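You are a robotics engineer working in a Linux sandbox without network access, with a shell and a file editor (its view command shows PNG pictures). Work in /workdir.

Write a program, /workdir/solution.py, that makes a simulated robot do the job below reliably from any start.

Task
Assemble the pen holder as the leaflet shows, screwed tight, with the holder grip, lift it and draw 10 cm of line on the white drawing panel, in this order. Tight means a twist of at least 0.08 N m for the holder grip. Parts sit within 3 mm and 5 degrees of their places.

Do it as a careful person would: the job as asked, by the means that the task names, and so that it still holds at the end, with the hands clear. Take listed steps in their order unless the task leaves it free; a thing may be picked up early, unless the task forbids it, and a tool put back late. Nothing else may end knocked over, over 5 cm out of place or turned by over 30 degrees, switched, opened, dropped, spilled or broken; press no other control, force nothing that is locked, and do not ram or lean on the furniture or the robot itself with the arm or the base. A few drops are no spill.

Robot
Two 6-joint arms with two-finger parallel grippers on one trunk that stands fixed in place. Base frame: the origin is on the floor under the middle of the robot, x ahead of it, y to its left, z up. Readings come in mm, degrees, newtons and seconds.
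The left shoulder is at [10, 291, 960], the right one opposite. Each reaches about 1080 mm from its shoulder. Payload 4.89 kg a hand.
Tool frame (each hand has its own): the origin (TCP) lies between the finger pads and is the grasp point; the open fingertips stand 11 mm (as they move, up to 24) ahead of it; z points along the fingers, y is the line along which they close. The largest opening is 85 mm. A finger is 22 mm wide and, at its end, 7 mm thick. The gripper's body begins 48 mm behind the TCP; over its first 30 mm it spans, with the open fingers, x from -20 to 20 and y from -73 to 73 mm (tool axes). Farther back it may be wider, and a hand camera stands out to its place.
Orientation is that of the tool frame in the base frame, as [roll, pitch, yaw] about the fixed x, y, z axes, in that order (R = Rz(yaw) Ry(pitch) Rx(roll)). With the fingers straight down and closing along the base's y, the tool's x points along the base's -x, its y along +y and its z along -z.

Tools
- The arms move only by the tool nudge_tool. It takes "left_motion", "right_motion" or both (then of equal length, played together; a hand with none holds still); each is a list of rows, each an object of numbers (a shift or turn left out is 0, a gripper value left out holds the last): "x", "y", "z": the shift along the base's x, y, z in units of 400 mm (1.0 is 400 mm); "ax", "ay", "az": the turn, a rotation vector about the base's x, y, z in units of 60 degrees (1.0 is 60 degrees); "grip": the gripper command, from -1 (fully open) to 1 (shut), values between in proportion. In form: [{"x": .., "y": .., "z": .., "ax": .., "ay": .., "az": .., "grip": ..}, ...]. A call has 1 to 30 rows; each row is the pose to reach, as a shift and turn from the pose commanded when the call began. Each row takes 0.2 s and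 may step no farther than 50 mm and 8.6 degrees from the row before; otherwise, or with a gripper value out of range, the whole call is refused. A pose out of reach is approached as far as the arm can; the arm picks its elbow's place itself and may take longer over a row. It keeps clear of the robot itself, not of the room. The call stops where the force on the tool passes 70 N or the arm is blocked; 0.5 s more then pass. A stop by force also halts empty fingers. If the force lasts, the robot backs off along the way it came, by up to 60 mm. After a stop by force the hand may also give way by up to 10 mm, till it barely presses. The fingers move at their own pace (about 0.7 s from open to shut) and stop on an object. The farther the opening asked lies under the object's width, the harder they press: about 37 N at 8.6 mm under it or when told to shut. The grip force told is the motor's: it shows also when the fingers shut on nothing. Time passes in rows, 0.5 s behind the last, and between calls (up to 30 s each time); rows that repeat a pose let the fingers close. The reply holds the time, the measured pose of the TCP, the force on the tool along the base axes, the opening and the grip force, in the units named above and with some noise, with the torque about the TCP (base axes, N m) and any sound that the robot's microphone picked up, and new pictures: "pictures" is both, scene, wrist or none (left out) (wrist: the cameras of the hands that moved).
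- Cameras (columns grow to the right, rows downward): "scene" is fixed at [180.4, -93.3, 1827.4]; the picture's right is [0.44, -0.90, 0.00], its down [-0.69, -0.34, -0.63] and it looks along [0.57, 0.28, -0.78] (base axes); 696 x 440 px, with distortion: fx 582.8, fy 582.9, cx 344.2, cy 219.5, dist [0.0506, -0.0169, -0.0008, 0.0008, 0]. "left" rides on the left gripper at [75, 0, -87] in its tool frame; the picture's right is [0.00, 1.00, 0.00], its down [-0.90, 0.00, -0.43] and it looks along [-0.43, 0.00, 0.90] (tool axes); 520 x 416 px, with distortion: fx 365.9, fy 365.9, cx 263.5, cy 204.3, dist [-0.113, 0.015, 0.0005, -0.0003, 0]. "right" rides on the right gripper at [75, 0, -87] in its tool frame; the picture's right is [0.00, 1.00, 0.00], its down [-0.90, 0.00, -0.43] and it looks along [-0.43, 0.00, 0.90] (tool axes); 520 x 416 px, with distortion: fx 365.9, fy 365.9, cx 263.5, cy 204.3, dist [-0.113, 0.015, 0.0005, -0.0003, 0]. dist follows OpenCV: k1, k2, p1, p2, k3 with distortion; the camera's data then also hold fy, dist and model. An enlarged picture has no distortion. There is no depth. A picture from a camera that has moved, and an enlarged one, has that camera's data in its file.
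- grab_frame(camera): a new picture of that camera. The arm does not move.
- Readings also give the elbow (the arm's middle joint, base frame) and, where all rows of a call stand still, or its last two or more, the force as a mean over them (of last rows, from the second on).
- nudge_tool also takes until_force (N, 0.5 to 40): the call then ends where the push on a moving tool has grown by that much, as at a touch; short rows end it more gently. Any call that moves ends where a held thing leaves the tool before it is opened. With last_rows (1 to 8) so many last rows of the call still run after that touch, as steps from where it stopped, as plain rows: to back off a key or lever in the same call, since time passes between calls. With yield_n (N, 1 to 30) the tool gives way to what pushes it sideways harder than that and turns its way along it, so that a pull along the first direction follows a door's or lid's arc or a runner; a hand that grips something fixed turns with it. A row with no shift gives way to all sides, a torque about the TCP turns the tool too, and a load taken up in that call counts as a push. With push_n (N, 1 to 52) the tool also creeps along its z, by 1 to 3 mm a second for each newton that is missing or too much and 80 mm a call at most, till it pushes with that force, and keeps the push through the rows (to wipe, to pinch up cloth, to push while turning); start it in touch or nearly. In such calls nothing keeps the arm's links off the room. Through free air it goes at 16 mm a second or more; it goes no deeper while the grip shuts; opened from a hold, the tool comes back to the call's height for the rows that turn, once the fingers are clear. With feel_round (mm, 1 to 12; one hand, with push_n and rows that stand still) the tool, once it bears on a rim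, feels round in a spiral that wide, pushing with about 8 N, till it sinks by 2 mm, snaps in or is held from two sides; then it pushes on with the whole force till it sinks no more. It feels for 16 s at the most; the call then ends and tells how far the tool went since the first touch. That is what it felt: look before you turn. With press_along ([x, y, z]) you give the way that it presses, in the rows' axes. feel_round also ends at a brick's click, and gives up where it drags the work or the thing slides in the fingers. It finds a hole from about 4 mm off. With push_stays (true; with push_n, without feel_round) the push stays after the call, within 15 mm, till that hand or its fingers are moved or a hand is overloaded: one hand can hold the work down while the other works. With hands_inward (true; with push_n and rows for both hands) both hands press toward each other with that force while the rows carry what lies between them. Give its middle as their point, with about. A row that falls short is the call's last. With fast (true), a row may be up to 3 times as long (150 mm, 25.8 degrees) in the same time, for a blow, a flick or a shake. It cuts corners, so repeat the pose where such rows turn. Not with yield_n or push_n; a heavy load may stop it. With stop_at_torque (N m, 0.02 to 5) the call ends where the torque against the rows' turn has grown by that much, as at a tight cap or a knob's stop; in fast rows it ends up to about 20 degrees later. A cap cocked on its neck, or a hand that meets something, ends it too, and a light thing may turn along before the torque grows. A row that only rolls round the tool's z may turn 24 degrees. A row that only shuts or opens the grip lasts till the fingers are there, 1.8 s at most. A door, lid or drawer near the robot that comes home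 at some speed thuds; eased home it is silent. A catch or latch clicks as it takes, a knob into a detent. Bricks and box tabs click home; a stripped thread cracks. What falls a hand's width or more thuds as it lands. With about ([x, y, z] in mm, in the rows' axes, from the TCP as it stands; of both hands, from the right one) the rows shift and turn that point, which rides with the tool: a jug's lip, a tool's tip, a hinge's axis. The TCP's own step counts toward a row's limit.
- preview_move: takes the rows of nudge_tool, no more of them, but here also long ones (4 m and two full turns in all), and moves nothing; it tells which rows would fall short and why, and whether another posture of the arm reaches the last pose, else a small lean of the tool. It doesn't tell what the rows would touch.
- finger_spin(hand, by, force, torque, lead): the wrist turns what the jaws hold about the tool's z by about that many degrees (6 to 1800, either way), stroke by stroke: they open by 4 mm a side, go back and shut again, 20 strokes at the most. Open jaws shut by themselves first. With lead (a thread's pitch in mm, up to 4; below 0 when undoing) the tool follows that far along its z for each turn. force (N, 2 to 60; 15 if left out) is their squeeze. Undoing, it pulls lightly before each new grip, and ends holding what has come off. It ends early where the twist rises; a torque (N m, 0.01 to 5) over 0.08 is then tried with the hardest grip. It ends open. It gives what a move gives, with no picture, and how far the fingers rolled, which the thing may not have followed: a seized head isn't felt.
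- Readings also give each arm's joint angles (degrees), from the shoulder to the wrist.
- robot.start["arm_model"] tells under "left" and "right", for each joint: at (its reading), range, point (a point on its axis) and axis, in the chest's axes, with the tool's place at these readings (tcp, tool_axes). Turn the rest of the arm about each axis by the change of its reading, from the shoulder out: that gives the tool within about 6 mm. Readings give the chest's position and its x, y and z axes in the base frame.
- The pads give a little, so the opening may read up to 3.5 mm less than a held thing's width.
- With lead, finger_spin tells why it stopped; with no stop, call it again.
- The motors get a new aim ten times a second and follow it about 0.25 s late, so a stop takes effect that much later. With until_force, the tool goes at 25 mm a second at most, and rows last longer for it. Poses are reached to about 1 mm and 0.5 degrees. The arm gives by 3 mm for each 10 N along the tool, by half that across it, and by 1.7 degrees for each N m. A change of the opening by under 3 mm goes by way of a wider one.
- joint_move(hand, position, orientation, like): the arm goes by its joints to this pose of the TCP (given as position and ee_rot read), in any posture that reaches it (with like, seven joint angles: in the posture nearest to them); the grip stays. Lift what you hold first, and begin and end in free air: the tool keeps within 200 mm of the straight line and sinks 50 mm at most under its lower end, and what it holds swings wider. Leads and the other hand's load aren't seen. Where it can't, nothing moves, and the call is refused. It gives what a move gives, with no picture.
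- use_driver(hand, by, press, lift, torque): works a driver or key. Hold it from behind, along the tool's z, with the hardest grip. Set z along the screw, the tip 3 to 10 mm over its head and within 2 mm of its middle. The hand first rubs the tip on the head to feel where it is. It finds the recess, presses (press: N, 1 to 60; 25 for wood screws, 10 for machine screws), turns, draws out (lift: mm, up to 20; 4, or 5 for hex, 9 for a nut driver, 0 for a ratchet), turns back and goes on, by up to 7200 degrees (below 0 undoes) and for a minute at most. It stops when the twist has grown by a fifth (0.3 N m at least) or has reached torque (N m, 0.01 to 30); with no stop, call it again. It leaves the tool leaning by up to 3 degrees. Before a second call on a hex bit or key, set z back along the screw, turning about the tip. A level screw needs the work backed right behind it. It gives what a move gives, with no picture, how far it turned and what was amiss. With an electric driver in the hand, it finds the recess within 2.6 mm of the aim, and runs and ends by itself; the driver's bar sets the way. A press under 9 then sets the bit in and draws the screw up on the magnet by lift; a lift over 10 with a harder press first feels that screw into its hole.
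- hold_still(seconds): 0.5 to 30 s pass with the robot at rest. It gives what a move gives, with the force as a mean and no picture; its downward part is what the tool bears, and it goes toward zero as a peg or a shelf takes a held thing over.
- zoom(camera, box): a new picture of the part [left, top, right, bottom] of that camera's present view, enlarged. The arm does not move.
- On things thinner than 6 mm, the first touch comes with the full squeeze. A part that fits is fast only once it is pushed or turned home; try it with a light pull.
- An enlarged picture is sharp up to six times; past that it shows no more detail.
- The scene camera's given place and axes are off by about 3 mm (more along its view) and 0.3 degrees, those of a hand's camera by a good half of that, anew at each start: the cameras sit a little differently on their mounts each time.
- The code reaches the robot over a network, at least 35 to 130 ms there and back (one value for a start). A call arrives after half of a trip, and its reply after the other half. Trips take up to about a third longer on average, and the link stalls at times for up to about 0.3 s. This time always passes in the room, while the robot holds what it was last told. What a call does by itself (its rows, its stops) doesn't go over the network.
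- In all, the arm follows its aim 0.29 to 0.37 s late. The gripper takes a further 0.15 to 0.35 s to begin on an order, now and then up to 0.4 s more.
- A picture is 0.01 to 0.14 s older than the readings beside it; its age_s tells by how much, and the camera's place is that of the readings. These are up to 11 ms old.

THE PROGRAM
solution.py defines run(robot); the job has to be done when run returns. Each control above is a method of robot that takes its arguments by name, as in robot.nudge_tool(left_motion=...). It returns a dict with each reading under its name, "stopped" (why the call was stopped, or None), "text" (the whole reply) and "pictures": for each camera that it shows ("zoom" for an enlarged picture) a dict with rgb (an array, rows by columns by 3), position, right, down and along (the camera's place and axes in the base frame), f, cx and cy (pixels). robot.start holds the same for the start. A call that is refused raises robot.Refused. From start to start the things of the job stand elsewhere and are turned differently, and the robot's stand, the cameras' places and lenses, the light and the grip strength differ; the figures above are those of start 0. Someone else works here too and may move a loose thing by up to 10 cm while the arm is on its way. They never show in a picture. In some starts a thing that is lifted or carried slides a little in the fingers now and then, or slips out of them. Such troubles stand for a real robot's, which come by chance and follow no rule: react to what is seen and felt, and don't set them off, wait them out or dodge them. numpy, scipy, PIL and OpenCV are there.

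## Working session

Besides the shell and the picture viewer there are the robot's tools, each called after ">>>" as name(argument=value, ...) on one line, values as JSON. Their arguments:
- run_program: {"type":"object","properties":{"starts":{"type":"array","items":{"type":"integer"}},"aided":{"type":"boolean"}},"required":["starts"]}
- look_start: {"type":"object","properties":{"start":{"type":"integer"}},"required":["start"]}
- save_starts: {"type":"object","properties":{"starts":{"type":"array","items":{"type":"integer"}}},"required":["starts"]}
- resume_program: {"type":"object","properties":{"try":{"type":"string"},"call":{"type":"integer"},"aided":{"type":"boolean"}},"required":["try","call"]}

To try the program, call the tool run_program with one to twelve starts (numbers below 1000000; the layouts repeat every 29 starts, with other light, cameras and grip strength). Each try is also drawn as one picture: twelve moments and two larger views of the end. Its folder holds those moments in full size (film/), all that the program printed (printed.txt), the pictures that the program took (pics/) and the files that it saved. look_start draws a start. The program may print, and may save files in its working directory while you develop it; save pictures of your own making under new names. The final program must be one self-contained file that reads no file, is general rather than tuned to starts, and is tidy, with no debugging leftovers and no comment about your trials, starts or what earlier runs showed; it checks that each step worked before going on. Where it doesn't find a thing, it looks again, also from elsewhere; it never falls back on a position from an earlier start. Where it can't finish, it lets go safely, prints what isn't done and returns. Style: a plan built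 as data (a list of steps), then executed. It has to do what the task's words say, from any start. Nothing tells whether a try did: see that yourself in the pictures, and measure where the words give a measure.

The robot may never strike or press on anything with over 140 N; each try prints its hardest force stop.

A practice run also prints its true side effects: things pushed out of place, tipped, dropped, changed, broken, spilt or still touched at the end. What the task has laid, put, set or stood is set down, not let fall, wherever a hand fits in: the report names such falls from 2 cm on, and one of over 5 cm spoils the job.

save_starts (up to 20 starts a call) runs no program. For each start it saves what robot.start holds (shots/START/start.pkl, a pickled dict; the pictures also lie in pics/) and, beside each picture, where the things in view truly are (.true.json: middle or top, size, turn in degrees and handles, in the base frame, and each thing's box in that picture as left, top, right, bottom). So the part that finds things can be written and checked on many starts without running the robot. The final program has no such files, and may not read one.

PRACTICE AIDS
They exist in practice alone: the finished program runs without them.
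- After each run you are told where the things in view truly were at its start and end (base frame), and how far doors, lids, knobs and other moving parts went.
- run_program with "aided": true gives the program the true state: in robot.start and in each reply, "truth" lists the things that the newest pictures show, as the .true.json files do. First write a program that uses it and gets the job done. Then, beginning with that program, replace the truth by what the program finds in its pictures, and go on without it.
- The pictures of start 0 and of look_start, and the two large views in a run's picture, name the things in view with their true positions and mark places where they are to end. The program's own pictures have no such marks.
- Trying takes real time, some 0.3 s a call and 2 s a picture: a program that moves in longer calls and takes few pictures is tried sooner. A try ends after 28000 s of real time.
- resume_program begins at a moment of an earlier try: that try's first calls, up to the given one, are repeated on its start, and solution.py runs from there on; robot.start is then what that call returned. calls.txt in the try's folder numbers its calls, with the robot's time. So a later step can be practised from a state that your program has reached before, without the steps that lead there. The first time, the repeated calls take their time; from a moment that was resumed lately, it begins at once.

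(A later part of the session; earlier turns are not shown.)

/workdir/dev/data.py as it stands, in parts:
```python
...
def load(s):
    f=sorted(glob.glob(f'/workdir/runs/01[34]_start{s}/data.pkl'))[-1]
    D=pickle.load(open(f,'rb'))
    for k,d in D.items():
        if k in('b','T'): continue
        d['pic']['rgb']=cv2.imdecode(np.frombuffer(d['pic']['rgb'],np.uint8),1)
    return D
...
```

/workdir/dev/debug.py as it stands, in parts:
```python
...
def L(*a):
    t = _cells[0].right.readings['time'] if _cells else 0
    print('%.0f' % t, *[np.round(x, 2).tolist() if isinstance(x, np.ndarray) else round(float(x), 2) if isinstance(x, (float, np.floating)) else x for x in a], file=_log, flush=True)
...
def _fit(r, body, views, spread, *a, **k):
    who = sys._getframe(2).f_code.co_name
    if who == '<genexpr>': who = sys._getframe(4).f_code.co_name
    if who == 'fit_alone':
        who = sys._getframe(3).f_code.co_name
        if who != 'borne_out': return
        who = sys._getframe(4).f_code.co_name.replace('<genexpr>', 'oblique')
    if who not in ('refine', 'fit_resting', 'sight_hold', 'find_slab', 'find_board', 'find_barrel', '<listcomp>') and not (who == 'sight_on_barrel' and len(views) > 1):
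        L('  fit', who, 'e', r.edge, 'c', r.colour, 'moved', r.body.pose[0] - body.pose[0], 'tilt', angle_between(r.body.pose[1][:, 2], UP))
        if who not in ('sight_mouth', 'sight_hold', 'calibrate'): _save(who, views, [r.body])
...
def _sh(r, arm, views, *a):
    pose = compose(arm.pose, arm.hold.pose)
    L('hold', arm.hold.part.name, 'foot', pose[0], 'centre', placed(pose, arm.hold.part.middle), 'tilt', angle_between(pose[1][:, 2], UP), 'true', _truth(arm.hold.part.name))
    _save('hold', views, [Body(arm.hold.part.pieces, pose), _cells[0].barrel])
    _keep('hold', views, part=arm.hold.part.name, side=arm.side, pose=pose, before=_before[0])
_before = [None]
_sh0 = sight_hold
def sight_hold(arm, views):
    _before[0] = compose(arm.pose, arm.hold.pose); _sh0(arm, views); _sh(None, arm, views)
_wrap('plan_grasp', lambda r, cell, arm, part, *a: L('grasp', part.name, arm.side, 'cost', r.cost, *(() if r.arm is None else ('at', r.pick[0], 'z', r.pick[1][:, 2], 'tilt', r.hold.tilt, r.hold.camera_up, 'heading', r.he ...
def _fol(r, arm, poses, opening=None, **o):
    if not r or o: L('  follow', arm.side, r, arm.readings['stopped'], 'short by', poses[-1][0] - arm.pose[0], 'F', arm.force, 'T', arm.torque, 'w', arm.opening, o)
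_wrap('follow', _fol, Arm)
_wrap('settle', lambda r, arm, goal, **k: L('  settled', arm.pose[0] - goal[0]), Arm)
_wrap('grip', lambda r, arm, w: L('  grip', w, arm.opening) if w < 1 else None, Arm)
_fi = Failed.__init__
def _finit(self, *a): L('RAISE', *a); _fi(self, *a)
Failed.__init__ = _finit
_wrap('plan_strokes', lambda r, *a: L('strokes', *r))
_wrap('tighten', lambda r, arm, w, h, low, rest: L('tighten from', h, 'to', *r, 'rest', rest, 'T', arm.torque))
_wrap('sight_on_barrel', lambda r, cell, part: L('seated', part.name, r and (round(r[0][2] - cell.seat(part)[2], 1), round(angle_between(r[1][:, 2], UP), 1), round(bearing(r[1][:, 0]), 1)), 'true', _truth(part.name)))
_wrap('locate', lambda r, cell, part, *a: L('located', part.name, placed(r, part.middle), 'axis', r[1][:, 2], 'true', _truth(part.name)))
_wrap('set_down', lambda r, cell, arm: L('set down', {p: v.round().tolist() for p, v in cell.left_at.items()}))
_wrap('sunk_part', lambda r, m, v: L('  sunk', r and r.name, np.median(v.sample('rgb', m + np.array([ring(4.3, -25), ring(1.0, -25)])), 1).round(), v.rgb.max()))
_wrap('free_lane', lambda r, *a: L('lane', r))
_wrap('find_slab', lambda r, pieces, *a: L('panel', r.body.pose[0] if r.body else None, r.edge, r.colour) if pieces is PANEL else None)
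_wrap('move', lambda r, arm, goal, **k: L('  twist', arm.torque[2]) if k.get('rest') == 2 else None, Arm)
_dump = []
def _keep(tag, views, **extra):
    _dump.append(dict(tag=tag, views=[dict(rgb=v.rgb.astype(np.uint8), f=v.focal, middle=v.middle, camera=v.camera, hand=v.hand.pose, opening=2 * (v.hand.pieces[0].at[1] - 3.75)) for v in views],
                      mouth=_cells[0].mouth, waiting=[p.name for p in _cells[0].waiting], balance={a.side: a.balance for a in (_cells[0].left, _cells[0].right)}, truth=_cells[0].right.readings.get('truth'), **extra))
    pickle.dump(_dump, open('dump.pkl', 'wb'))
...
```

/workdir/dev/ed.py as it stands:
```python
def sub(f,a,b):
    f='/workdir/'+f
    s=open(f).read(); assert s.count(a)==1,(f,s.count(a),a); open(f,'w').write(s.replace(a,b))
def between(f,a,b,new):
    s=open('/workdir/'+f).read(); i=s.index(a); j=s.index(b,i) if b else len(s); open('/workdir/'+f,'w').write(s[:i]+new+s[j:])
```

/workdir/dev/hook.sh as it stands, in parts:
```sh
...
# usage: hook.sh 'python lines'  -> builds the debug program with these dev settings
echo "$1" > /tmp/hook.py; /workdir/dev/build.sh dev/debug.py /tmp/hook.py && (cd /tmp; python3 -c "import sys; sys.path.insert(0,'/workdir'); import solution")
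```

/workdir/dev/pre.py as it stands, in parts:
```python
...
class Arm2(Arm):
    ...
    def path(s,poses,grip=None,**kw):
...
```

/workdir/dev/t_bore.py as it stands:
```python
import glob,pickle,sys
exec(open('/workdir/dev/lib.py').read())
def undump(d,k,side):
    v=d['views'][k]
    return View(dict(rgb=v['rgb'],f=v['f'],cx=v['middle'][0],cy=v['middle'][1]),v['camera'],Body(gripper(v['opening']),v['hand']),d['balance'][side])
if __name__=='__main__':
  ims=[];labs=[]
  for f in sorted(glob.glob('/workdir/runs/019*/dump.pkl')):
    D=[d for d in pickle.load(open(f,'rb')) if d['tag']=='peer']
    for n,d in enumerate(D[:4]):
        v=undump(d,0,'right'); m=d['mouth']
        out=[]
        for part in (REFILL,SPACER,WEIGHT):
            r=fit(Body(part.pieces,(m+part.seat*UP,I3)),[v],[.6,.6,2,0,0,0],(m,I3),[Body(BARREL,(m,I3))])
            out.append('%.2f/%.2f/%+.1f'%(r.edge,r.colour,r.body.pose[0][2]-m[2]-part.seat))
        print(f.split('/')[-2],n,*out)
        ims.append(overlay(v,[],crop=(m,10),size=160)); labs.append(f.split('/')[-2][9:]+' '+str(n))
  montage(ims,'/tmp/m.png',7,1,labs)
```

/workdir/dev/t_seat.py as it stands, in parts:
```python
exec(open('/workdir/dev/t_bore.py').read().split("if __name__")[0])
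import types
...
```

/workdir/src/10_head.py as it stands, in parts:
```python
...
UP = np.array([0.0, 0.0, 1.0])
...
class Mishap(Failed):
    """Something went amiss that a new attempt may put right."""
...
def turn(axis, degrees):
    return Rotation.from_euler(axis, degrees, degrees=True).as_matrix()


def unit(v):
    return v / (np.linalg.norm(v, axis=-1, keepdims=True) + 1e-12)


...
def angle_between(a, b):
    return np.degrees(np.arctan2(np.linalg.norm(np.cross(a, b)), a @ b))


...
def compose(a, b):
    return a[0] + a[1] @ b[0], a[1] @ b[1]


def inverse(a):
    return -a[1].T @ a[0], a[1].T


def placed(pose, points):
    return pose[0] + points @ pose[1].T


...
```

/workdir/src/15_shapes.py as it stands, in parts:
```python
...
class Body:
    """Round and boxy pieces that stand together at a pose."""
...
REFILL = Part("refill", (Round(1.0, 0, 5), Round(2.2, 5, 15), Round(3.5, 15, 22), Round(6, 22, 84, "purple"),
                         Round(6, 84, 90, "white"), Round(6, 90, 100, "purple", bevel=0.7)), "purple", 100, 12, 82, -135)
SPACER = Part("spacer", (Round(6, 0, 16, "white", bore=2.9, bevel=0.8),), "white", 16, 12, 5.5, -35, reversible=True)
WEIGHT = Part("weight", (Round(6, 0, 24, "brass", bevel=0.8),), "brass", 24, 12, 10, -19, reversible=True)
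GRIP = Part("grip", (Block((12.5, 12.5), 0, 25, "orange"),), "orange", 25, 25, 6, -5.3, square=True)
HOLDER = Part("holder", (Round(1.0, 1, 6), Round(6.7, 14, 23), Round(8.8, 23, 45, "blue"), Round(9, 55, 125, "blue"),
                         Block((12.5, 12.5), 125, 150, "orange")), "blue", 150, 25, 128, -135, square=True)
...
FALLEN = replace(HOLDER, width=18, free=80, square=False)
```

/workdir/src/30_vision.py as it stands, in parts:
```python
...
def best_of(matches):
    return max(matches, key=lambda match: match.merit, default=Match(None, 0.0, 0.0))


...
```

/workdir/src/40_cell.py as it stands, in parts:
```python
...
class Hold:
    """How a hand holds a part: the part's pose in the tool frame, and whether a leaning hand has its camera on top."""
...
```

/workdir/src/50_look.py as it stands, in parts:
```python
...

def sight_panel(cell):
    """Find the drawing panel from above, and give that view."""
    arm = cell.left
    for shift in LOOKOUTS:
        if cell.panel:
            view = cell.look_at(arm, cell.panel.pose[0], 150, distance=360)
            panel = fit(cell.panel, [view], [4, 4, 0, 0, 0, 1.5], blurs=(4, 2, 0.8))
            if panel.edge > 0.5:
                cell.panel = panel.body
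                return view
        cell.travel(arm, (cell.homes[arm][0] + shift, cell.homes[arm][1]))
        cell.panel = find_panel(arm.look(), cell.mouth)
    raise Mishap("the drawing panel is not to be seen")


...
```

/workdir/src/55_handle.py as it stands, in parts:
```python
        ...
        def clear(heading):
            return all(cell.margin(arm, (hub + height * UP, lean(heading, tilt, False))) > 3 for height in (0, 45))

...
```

View /tmp/m.png

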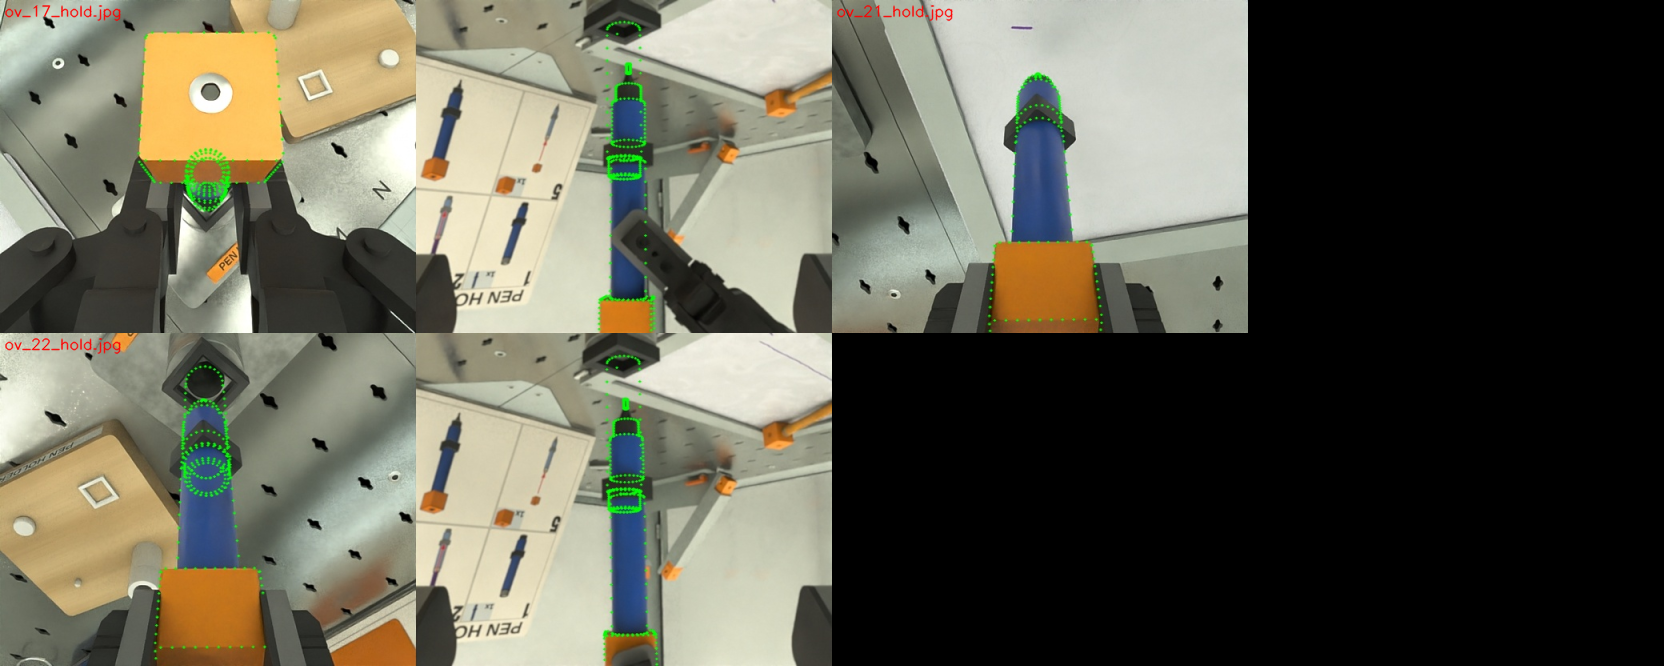

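```bash
cd /workdir; cat > /tmp/e4.py <<'EOF'
import sys; sys.path.insert(0,'/workdir/dev')
from ed import sub, between
between('src/50_look.py','def sight_hold(','def sight_panel(','''def sight_hold(arm, views):
    """Fit the held part between the fingers, allowing for its having slid, swivelled or rolled there."""
    part, hand = arm.hold.part, arm.pose
    pose = compose(hand, arm.hold.pose)
    along = pose[1][:, 2] if abs(arm.hold.pose[1][1, 2]) < 0.7 else pose[1][:, 0]
    across = unit(np.cross(hand[1][:, 1], along))
    pivot = (placed(pose, part.handle), np.column_stack([across, hand[1][:, 1], np.cross(across, hand[1][:, 1])]))
    starts = [(np.eye(3), 1.5, 3, 1.5), (np.eye(3), 5, 14, 4)]
    starts += [(turn("y", angle), 3, 5, 2) for angle in (-24, -12, 12, 24) if part.stands]
    starts += [(turn("z", angle), 3, 5, 2) for angle in (-30, 30) if part is FALLEN]
    matches = []
    for rotation, slide, swivel, blur in starts:
        guess = Body(part.pieces, compose(compose(pivot, (0 * UP, rotation)), compose(inverse(pivot), pose)))
        spread = [slide, 0.4, slide, 0.6, swivel, 12 if part is FALLEN else 0.6]
        matches.append(fit(guess, views, spread, pivot, [arm.hand], np.geomspace(blur, 0.25, 5)))
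    match = best_of(matches)
    if match.edge < 0.4:
        raise Mishap(f"the {part.name} does not sit in the fingers as it should")
    arm.hold.pose = compose(inverse(hand), match.body.pose)


''')
sub('src/50_look.py','''    along = pose[1][:, 2] if abs(arm.hold.pose[1][1, 2]) < 0.7 else pose[1][:, 0]
    across = unit(np.cross(hand[1][:, 1], along))
''','''    across = unit(np.cross(hand[1][:, 1], pose[1][:, 2]))
''')
sub('dev/debug.py',"""    _keep('hold', views, part=arm.hold.part.name, side=arm.side, pose=pose, before=_before[0])
""","")
sub('dev/debug.py',"""    _before[0] = compose(arm.pose, arm.hold.pose); _sh0(arm, views); _sh(None, arm, views)
""","""    _keep('hold', views, part='fallen' if arm.hold.part is FALLEN else arm.hold.part.name, side=arm.side, before=compose(arm.pose, arm.hold.pose))
    _before.clear()
    try: _sh0(arm, views)
    finally: L('  hold fits', _before); _sh(None, arm, views)
""")
sub('dev/debug.py',"""    if who == 'fit_alone':""","""    if who == 'sight_hold': _before.append(round(float(r.edge), 2))
    if who == 'fit_alone':""")
EOF
python3 /tmp/e4.py
cat > dev/t_hold.py <<'EOF'
exec(open('/workdir/dev/t_bore.py').read().split("if __name__")[0])
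import types,time
P={'refill':REFILL,'spacer':SPACER,'weight':WEIGHT,'grip':GRIP,'holder':HOLDER,'fallen':FALLEN}
_f=fit; E=[]
def fit(*a,**k):
    r=_f(*a,**k); E.append('%.2f/%.0f'%(r.merit-.5*r.colour,angle_between(r.body.pose[1][:,2],UP))); return r
for f in sorted(glob.glob(f'/workdir/runs/{sys.argv[1]}/dump.pkl')):
    for d in pickle.load(open(f,'rb')):
        if d['tag']!='hold' or (len(sys.argv)>2 and d['part'] not in sys.argv[2:]): continue
        part=P[d['part']]; o={'left':'right','right':'left'}[d['side']]
        vs=[undump(d,k,s) for k,s in zip(range(len(d['views'])),(d['side'],o))]
        hand=vs[0].hand.pose
        arm=types.SimpleNamespace(pose=hand,hand=vs[0].hand,hold=Hold(part,compose(inverse(hand),d['before'])))
        E.clear(); t0=time.time()
        try: sight_hold(arm,vs)
        except Mishap: print('MISHAP',end=' ')
        pose=compose(hand,arm.hold.pose)
        t=[t for t in d['truth'] if part.name.replace('holder','barrel') in t['name'] and 'board' not in t['name']]
        err=t and (placed(pose,part.middle)-t[0]['centre']).round(1)
        print(f.split('/')[-2],d['part'],'err',err,'tilt %.1f'%angle_between(pose[1][:,2],UP),'true',t and t[0]['tilt'],*E,'%.1fs'%(time.time()-t0))
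EOF
python3 dev/t_hold.py '022*'
```

```text
022_start10 refill err [ 0.4 -0.6  0.8] tilt 0.5 true 1 0.65/0 0.65/1 0.5s
022_start10 spacer err [ 0.4  0.4 -0.9] tilt 0.9 true 1 0.79/1 0.79/1 0.66/19 0.79/1 0.79/1 0.79/1 0.7s
022_start10 weight err [ 0.2 -0.1 -1.4] tilt 1.3 true 1 0.75/2 0.78/1 0.70/2 0.77/2 0.77/1 0.77/2 0.6s
022_start10 grip err [-0.2  0.2 -0.2] tilt 0.7 true 1 0.76/1 0.74/1 0.75/1 0.76/1 0.76/1 0.68/6 0.6s
022_start10 holder err [ 1.9 -0.3  0.9] tilt 5.7 true 5 0.68/6 0.48/16 0.3s
022_start10 holder err [ 0.3 -0.   1.6] tilt 0.5 true 0 0.56/0 0.56/0 0.5s
022_start16 refill err [-0.5 -0.3 -0.4] tilt 0.7 true 1 0.70/1 0.70/1 0.5s
022_start16 spacer err [-0.3  0.4 -0.4] tilt 0.1 true 178 0.67/0 0.67/0 0.67/0 0.67/0 0.67/1 0.66/1 0.7s
022_start16 weight err [-0.4  0.3 -2.9] tilt 1.0 true 1 0.70/1 0.70/1 0.70/2 0.70/1 0.70/1 0.70/1 0.6s
022_start16 grip err [-0.4 -0.7 -0.2] tilt 0.6 true 0 0.76/1 0.75/1 0.75/1 0.75/1 0.75/1 0.31/27 0.6s
022_start16 holder err [ 2.3  0.4 -0.1] tilt 1.6 true 1 0.65/2 0.45/17 0.3s
022_start16 holder err [ 0.6 -0.   1.7] tilt 0.6 true 1 0.54/1 0.54/1 0.5s
022_start27 refill err [-0.5  0.2 -0.1] tilt 0.2 true 1 0.65/0 0.66/0 0.4s
022_start27 spacer err [-0.1 -0.6 -0.8] tilt 0.4 true 0 0.70/0 0.70/0 0.61/10 0.70/0 0.70/0 0.70/0 0.7s
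022_start27 weight err [ 0.  -0.8 -1.3] tilt 0.6 true 179 0.70/0 0.70/0 0.71/1 0.70/1 0.71/1 0.71/1 0.7s
022_start27 grip err [-0.6 -0.2 -0.6] tilt 0.7 true 0 0.76/1 0.76/1 0.76/1 0.76/1 0.77/1 0.76/1 0.6s
022_start27 holder err [ 1.6 -0.2 -0.3] tilt 2.1 true 1 0.66/2 0.45/17 0.3s
022_start27 holder err [-0.5 -0.4  1.5] tilt 1.0 true 1 0.56/1 0.56/1 0.5s
022_start4 refill err [-0.7  0.4  1. ] tilt 0.2 true 0 0.63/0 0.65/0 0.5s
022_start4 spacer err [ 0.1 -0.2  0.4] tilt 0.2 true 0 0.76/0 0.76/1 0.63/24 0.76/0 0.76/0 0.75/0 0.7s
022_start4 weight err [-0.1 -0.  -1.1] tilt 0.3 true 0 0.71/0 0.71/0 0.71/0 0.71/0 0.72/0 0.71/0 0.6s
022_start4 grip err [-0.5  0.4  0.2] tilt 1.0 true 1 0.67/1 0.66/1 0.66/1 0.66/1 0.66/1 0.33/16 0.7s
```

```bash
cd /workdir; ls; ls dev src; wc -l src/*.py
```

```text
dev
pics
runs
shots
solution.py
src
start0
dev:
am.py
arm2.py
base.py
build.sh
cam.py
collect.py
data.py
debug.py
ed.py
exp_common.py
hook.sh
kin.py
layouts.py
lib.py
m.png
montage.py
pre.py
sum.py
t.py
t_bore.py
t_bore2.py
t_find.py
t_finger.py
t_hold.py
t_model.py
t_pair.py
t_panel.py
t_parts.py
t_peer.py
t_plan.py
t_seat.py

src:
10_head.py
15_shapes.py
20_arm.py
30_vision.py
35_find.py
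40_cell.py
50_look.py
55_handle.py
60_steps.py
90_plan.py
  122 src/10_head.py
  177 src/15_shapes.py
  161 src/20_arm.py
  165 src/30_vision.py
  117 src/35_find.py
  290 src/40_cell.py
  156 src/50_look.py
  218 src/55_handle.py
   82 src/60_steps.py
   41 src/90_plan.py
 1529 total
```

```bash
cd /workdir; cat src/10_head.py src/15_shapes.py src/20_arm.py
```

```text
"""Assemble the pen holder, screw it tight, draw a line with it and put it back in its stand.

Lengths are in mm and angles in degrees. A pose is a pair (position, rotation matrix).
"""
import contextlib
import itertools
from dataclasses import dataclass, replace

import cv2
import numpy as np
from scipy.spatial.transform import Rotation

UP = np.array([0.0, 0.0, 1.0])
ORIGIN = (np.zeros(3), np.eye(3))

# The gripper and its camera (columns: the picture's right, down and along), in the tool frame.
FULL_OPENING = 85.0
CAMERA_AT = np.array([75.0, 0.0, -87.0])
CAMERA_AXES = np.array([[0.0, -0.9026, -0.4305], [1.0, 0.0, 0.0], [0.0, -0.4305, 0.9026]])
LINK_RADII = np.array([75.0] * 6 + [60, 55, 60, 70, 60, 25])

# Heights over the table.
PANEL_HEIGHT = 5.0
STAND_HEIGHT = 16.0
BOARD_HEIGHT = 22.0
MOUTH_HEIGHT = 156.0

# Grasping: the fingers' tilts from a part's axis, how much wider than the part they open, and the height to look from.
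TILTS = (0, 15, 25, 35, 45, 55, 65, 75, 85)
JAW_ROOM = 9.0
HOVER = 60.0

# Looking: shifts of the hands from their homes, pairs of angles to see a spot from, and half the width searched round it.
LOOKOUTS = ((0, 0, 0), (60, 80, 20), (-40, -80, 40))
SIDES = ((12, -10), (-16, 6), (20, 0))
OBLIQUES = ((0, 38), (38, 5), (-38, 5))
SEARCH_REACH = 115.0

THREAD_PITCH = 1.5
THREAD_LENGTH = 4.7
TIGHT = 0.2
LINE_LENGTH = 125.0
LINE_NEEDED = 105.0

# Hue and saturation of the materials, each as (lowest, highest, softness).
COLOURS = {
    "blue": ((208, 238, 10), (0.45, 2, 0.2)),
    "purple": ((255, 300, 10), (0.3, 2, 0.2)),
    "orange": ((18, 37, 6), (0.54, 2, 0.12)),
    "brass": ((32, 62, 5), (0.48, 2, 0.1)),
    "wood": ((23, 42, 6), (0.2, 0.48, 0.1)),
    "white": ((-99, 999, 1), (-1, 0.2, 0.1)),
}
COLOUR_WEIGHT = 0.5


class Failed(Exception):
    """A step could not be done."""


class Mishap(Failed):
    """Something went amiss that a new attempt may put right."""


# ---------------------------------------------------------------- geometry

def turn(axis, degrees):
    return Rotation.from_euler(axis, degrees, degrees=True).as_matrix()


def unit(v):
    return v / (np.linalg.norm(v, axis=-1, keepdims=True) + 1e-12)


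def bearing(v):
    return np.degrees(np.arctan2(v[1], v[0]))


def angle_between(a, b):
    return np.degrees(np.arctan2(np.linalg.norm(np.cross(a, b)), a @ b))


def swing(a, b, share=1.0):
    """The shortest rotation from direction a toward direction b."""
    return Rotation.from_rotvec(unit(np.cross(a, b)) * np.radians(angle_between(a, b)) * share).as_matrix()


def lean(heading, tilt, camera_up=True):
    """Tool orientation: fingers tilted from straight down toward a heading, closing level."""
    return turn("z", heading) @ turn("y", -tilt) @ np.diag([1.0, -1.0, -1.0] if camera_up else [-1.0, 1.0, -1.0])


def compose(a, b):
    return a[0] + a[1] @ b[0], a[1] @ b[1]


def inverse(a):
    return -a[1].T @ a[0], a[1].T


def placed(pose, points):
    return pose[0] + points @ pose[1].T


def raised(pose, height):
    return pose[0] + height * UP, pose[1]


def grid(*axes):
    return np.stack(np.meshgrid(*axes, indexing="ij"), -1).reshape(-1, len(axes))


def ring(radius, height):
    angles = np.arange(12) * np.pi / 6
    return np.stack([radius * np.cos(angles), radius * np.sin(angles), np.full(12, float(height))], -1)


def fingertip(opening):
    """How far the fingertips stand ahead of the TCP."""
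    return float(np.interp(opening, [0, 12, 25, 45, 65, 85], [24.0, 23.8, 23.2, 21.0, 17.2, 11.0]))



# ---------------------------------------------------------------- shapes

def outside(*excesses):
    """Signed distance from a shape, given by how much a point passes each of its limits."""
    excess = np.stack(excesses)
    return np.linalg.norm(np.maximum(excess, 0), axis=0) + np.minimum(excess.max(0), 0)


@dataclass(frozen=True)
class Round:
    """A cylinder or tube along z."""
    radius: float
    low: float
    high: float
    colour: str = None
    bore: float = 0.0
    bevel: float = 0.0
    at: tuple = (0.0, 0.0)

    def distance(self, points):
        r, z = np.hypot(points[..., 0] - self.at[0], points[..., 1] - self.at[1]), points[..., 2]
        radial = np.maximum(r - self.radius, self.bore - r) if self.bore else r - self.radius
        return outside(radial, np.maximum(self.low - z, z - self.high))

    def on(self, radius, angle, z):
        return np.stack(np.broadcast_arrays(self.at[0] + radius * np.cos(angle), self.at[1] + radius * np.sin(angle), z), -1)

    def edges(self, eye):
        """Polylines of its rims and of its two flanks as an eye sees them."""
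        rims = {(self.radius, self.low + self.bevel), (self.radius, self.high - self.bevel)}
        rims |= {(r, z) for r in (self.radius - self.bevel, self.bore) for z in (self.low, self.high) if r}
        toward = eye[:2] - self.at
        flank = np.arccos(min(self.radius / (np.linalg.norm(toward) + 1e-9), 1))
        return ([self.on(r, np.linspace(0, 2 * np.pi, 25), z) for r, z in sorted(rims)]
                + [self.on(self.radius, np.radians(bearing(toward)) + sign * flank, np.linspace(self.low, self.high, 11))
                   for sign in (1, -1)])

    def skin(self):
        """Points on its surface, with outward normals as long as the area that each stands for."""
        angle, share = grid(np.arange(12) * np.pi / 6, [0.2, 0.5, 0.8]).T
        side = self.on(self.radius, angle, self.low + share * (self.high - self.low))
        radial = np.stack([np.cos(angle), np.sin(angle), 0 * angle], -1) * 2 * np.pi * self.radius * (self.high - self.low)
        ends = [self.on(self.bore + share * (self.radius - self.bore), angle, z) for z in (self.low, self.high)]
        axial = np.tile(UP * np.pi * (self.radius ** 2 - self.bore ** 2), (len(angle), 1))
        return np.vstack([side, *ends]), np.vstack([radial, -axial, axial]) / len(angle)


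@dataclass(frozen=True)
class Block:
    """A box."""
    half: tuple
    low: float
    high: float
    colour: str = None
    at: tuple = (0.0, 0.0)

    @property
    def centre(self):
        return np.array([*self.at, (self.low + self.high) / 2])

    @property
    def reach(self):
        return np.array([*self.half, (self.high - self.low) / 2])

    def distance(self, points):
        return outside(*np.moveaxis(np.abs(points - self.centre) - self.reach, -1, 0))

    def edges(self, eye):
        return [self.centre + self.reach * np.roll(grid(np.linspace(-1, 1, 11), [a], [b]), axis, 1)
                for axis in range(3) for a in (-1, 1) for b in (-1, 1)]

    def hull(self):
        """Points all over its faces."""
        shares = grid(*(np.linspace(-1, 1, int(np.clip(reach / 2.5, 1, 7)) + 1) for reach in self.reach))
        return self.centre + self.reach * shares[np.abs(shares).max(1) == 1]

    def skin(self):
        spots = np.linspace(-0.75, 0.75, 4)
        faces = [(axis, sign) for axis in range(3) for sign in (-1, 1)]
        points = [self.centre + self.reach * np.roll(grid([sign], spots, spots), axis, 1) for axis, sign in faces]
        normals = [np.tile(np.eye(3)[axis] * sign * self.reach.prod() / self.reach[axis] / 4, (16, 1)) for axis, sign in faces]
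        return np.vstack(points), np.vstack(normals)


@dataclass(frozen=True)
class Body:
    """Round and boxy pieces that stand together at a pose."""
    pieces: tuple
    pose: tuple

    def distance(self, points):
        local = (points - self.pose[0]) @ self.pose[1]
        return np.min([piece.distance(local) for piece in self.pieces], 0)


def gripper(opening):
    """The gripper with its camera, in the tool frame."""
    tip, gap = fingertip(opening), opening / 2
    finger = [(11.0, 0.0, 7.5, -38.0, 0.0), (7.5, 7.5, 15.0, -38.0, -5.0), (13.0, 2.0, 28.0, -70.0, -40.0)]
    return (*(Block((wide, (outer - inner) / 2), tip + low, tip + high, at=(0.0, sign * (gap + (inner + outer) / 2)))
              for wide, inner, outer, low, high in finger for sign in (1, -1)),
            Block((20.0, 68.0), -78.0, -48.0), Block((38.0, 60.0), -150.0, -78.0))


def pad(opening):
    """Points all over a finger's pad, in the tool frame."""
    return grid(np.arange(-11, 11.1, 0.5), [opening / 2], fingertip(opening) - np.arange(0, 38, 0.5))


OPEN_PADS = tuple(Block((10.8, (outer - inner) / 2), -26.0, 11.1, at=(0.0, sign * (inner + outer) / 2))
                  for inner, outer in ((42.6, 44.3), (44.3, 49.1)) for sign in (1, -1))
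CAMERA = Block((30.0, 25.0), -120.0, -90.0, at=(70.0, 0.0))

# About the barrel's mouth: the barrel, its stand, and the cell's table, front posts and wire frames.
BARREL = (Round(8.3, -10, 0, bore=6.6, bevel=0.6), Round(9.0, -82, -10, "blue", bore=6.6))
TABLE = Block((999, 999), -999, -MOUTH_HEIGHT)
STAND = (TABLE, Block((45, 55), -MOUTH_HEIGHT, STAND_HEIGHT - MOUTH_HEIGHT), Round(19, -MOUTH_HEIGHT, -82))
FIXTURES = (TABLE, Round(50, -999, 999, at=(-110, -520)), Round(50, -999, 999, at=(-110, 670)),
            Round(80, -999, 125, at=(0, 500)))

# About the middles of their top faces.
BOARD = (Block((65, 65), -BOARD_HEIGHT, 0, "wood"),
         Round(11.3, 0, 42, "white", bore=7.0, at=(32, 32)), Round(2.2, 0, 8, "white", at=(32, -32)),
         Block((10, 10), 0, 4, at=(-32, 32)), Round(7.0, 0, 6, "white", at=(-32, -32)))
PANEL = (Block((85, 135), -0.5, 0, "white"), Block((106, 157), -PANEL_HEIGHT, -0.5))


@dataclass(frozen=True)
class Part:
    """A loose part. Its origin is its foot, which comes to sit `seat` mm over the barrel's mouth.

    The fingers leave its lowest `free` mm free."""
    name: str
    pieces: tuple
    colour: str
    length: float
    width: float
    free: float
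    seat: float
    square: bool = False
    reversible: bool = False

    @property
    def middle(self):
        return UP * self.length / 2

    @property
    def handle(self):
        """The middle of the stretch that the fingers take."""
        return UP * min(self.length - (self.width if self.square else min(self.length, 24)) / 2, self.free + 15)

    @property
    def depth(self):
        """How far the fingers may pass its axis when it lies flat."""
        return min(10.0, self.width / 2 - 1.7)

    @property
    def stands(self):
        return self.length < 2.5 * self.width

    def turned(self, pose, rotation):
        """The pose after a turn about the part's handle."""
        return compose(pose, (self.handle - rotation @ self.handle, rotation))


REFILL = Part("refill", (Round(1.0, 0, 5), Round(2.2, 5, 15), Round(3.5, 15, 22), Round(6, 22, 84, "purple"),
                         Round(6, 84, 90, "white"), Round(6, 90, 100, "purple", bevel=0.7)), "purple", 100, 12, 82, -135)
SPACER = Part("spacer", (Round(6, 0, 16, "white", bore=2.9, bevel=0.8),), "white", 16, 12, 5.5, -35, reversible=True)
WEIGHT = Part("weight", (Round(6, 0, 24, "brass", bevel=0.8),), "brass", 24, 12, 10, -19, reversible=True)
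GRIP = Part("grip", (Block((12.5, 12.5), 0, 25, "orange"),), "orange", 25, 25, 6, -5.3, square=True)
HOLDER = Part("holder", (Round(1.0, 1, 6), Round(6.7, 14, 23), Round(8.8, 23, 45, "blue"), Round(9, 55, 125, "blue"),
                         Block((12.5, 12.5), 125, 150, "orange")), "blue", 150, 25, 128, -135, square=True)
# A fallen holder may lie on an edge of its grip, so it is taken by its round barrel.
FALLEN = replace(HOLDER, width=18, free=80, square=False)


# ---------------------------------------------------------------- arms

class Kinematics:
    """Closed-form inverse kinematics of one arm, elbow up and wrist outward."""

    def __init__(self, model, chest):
        points, axes = np.array(model["point"]) + chest, np.array(model["axis"])
        across = axes[1]

        def span(a, b):
            return np.linalg.norm(np.cross(points[b] - points[a], across))

        self.base, self.sense, self.range = points[0], axes[0][2], np.array(model["range"])
        self.offset = (points[5] - points[0]) @ across
        self.upper, self.fore = span(1, 3), span(3, 4)
        self.wrist = (points[6] - points[5]) @ np.cross(across, UP)
        self.hand = points[5][2] - model["tcp"][2] - chest[2]

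    def solve(self, pose):
        """Joint angles, the reach to spare, and the arm's corner points from the elbow to the TCP."""
        p, R = pose
        flange = p - self.hand * R[:, 2]
        w = flange - self.base
        yaw = np.arctan2(w[1], w[0]) - np.arcsin(np.clip(self.offset / np.hypot(w[0], w[1]), -1, 1))
        out, across = np.array([np.cos(yaw), np.sin(yaw), 0]), np.array([-np.sin(yaw), np.cos(yaw), 0])
        link = unit(np.cross(R[:, 2], across))
        u, v = (w - self.wrist * link) @ out, (w - self.wrist * link)[2]
        bend = np.arccos(np.clip((u * u + v * v - self.upper ** 2 - self.fore ** 2) / (2 * self.upper * self.fore), -1, 1))
        lift = np.arctan2(u, v) - np.arctan2(self.fore * np.sin(bend), self.upper + self.fore * np.cos(bend))
        joints = np.degrees([self.sense * yaw, lift, 0, bend, lift + bend + np.arctan2(link[2], link @ out),
                             np.arccos(self.sense * R[:, 2] @ across),
                             -self.sense * np.arctan2(-R[:, 1] @ link, -R[:, 0] @ link)])
        corners = np.array([self.base + self.upper * (np.sin(lift) * out + np.cos(lift) * UP),
                            self.base + u * out + v * UP, flange - self.wrist * link, flange, p])
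        return joints, self.upper + self.fore - np.hypot(u, v), corners


def links(corners):
    """The middles of balls that cover an arm from its elbow on."""
    return np.vstack([np.linspace(*corners[:2], 6), corners[2], np.linspace(*corners[3:], 5)])


class Arm:
    """One arm: its commanded pose, its readings, its moves and its camera."""

    def __init__(self, robot, side, readings):
        self.robot, self.side, self.readings = robot, side, readings
        self.kinematics = Kinematics(readings["arm_model"][side], np.array(readings["chest position"]))
        self.lens = readings["pictures"][side]
        self.mount, self.balance = (CAMERA_AT, CAMERA_AXES), np.ones(3)
        self.aim, self.hold = self.pose, None

    @property
    def pose(self):
        return (np.array(self.readings[self.side + "_position"], float),
                Rotation.from_euler("xyz", self.readings[self.side + "_ee_rot"], degrees=True).as_matrix())

    @property
    def opening(self):
        return self.readings[self.side + "_grip_width"]

    @property
    def force(self):
        return np.array(self.readings[self.side + "_wrist_force"])

    @property
    def torque(self):
        return np.array(self.readings[self.side + "_wrist_torque"])

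    @property
    def hand(self):
        return Body(gripper(self.opening), self.pose)

    def roll(self, pose):
        return self.kinematics.solve(pose)[0][6]

    def heading_to(self, point):
        return bearing(point - self.kinematics.base)

    def follow(self, poses, opening=None, **options):
        """Run through the poses, one a row. True if the last one was reached with no stop."""
        for first in range(0, len(poses), 30):
            part, rows = poses[first:first + 30], []
            for p, R in part:
                spin = Rotation.from_matrix(R @ self.aim[1].T).as_rotvec(degrees=True)
                row = dict(zip(("x", "y", "z", "ax", "ay", "az"), map(float, [*(p - self.aim[0]) / 400, *spin / 60])))
                if opening is not None:
                    row["grip"] = float(np.clip(1 - 2 * opening / FULL_OPENING, -1, 1))
                rows.append(row)
            try:
                self.readings.update(self.robot.nudge_tool(**{self.side + "_motion": rows}, **options))
            except self.robot.Refused as refusal:
                raise Mishap(f"a move was refused: {refusal}") from refusal
            arrived = not self.readings["stopped"] and np.linalg.norm(self.pose[0] - part[-1][0]) < 8
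            self.aim = part[-1] if arrived else self.pose
            if self.hold and not self.hold.fits(self.opening):
                raise Mishap(f"the {self.hold.part.name} has slipped out of the fingers")
            if not arrived:
                return False
        return True

    def line(self, start, goal, step=40.0):
        """Poses along a straight line, with the wrist rolling the way that its joint allows."""
        (p0, R0), (p1, R1) = start, goal
        roll0, roll1 = self.roll(start), self.roll(goal)
        count = int(np.ceil(max(np.linalg.norm(p1 - p0) / step, 1)))
        while True:
            poses = [start]
            for share in np.arange(1, count + 1) / count:
                p, R = p0 + share * (p1 - p0), swing(R0[:, 2], R1[:, 2], share) @ R0
                lag = roll0 + share * (roll1 - roll0) - self.roll((p, R))
                poses.append((p, R @ turn("z", self.kinematics.sense * lag)))
            widest = max(Rotation.from_matrix(b[1] @ a[1].T).magnitude() for a, b in zip(poses, poses[1:]))
            if np.degrees(widest) < 8.3:
                return poses[1:]
            count = int(np.ceil(count * np.degrees(widest) / 8.0))

    def move(self, goal, step=40.0, rest=0, **options):
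        return self.follow(self.line(self.aim, goal, step) + [goal] * rest, **options)

    def settle(self, goal, within=0.45, tries=6):
        """Go to a pose and work off the joints' sticking until the hand stands right over it."""
        bias = np.zeros(3)
        for _ in range(tries):
            if not self.move((goal[0] + bias, goal[1]), rest=1):
                return False
            error = self.pose[0] - goal[0]
            if np.hypot(error[0], error[1]) < within and abs(error[2]) < 1.0:
                break
            bias -= 0.6 * error
        return True

    def grip(self, opening):
        self.follow([self.aim], opening=opening)

    def look(self, point=None, reach=None):
        """A sharp picture of all that the hand's camera sees, or of so many mm round a point."""
        size = np.array(self.lens["rgb"].shape[1::-1])
        camera, half, middle = compose(self.pose, self.mount), size / 2, size / 2
        if point is not None:
            local = (point - camera[0]) @ camera[1]
            slope = local[:2] / local[2]
            middle = slope * (1 + self.lens["dist"][0] * slope @ slope) * self.lens["f"] + [self.lens["cx"], self.lens["cy"]]
            half = half * np.clip(reach * self.lens["f"] / local[2] / half[1], 1 / 6, 1)
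            middle = np.clip(middle, half, size - half)
        reply = self.robot.zoom(camera=self.side, box=[int(round(v)) for v in (*(middle - half), *(middle + half))])
        self.readings.update(reply)
        return View(reply["pictures"]["zoom"], compose(self.pose, self.mount), self.hand, self.balance)

    def calibrate(self):
        """Learn the camera's true seat from the open fingers in its picture, and its colour cast from the grey table."""
        view = self.look()
        view.hand = Body(view.hand.pieces[-1:], view.hand.pose)
        pads = fit(Body(OPEN_PADS, view.hand.pose), [view], [2, 2, 3, 0.1, 0.1, 0.1], (view.camera[0], view.hand.pose[1]))
        if pads.edge < 0.45:
            raise Mishap(f"the {self.side} camera does not show its fingers")
        self.mount = compose(inverse(pads.body.pose), view.camera)
        lit = view.rgb[(view.rgb.max(2) < 245) & (view.rgb.min(2) > 40)]
        self.balance = np.median(lit[:, 1:2] / lit, 0)
```

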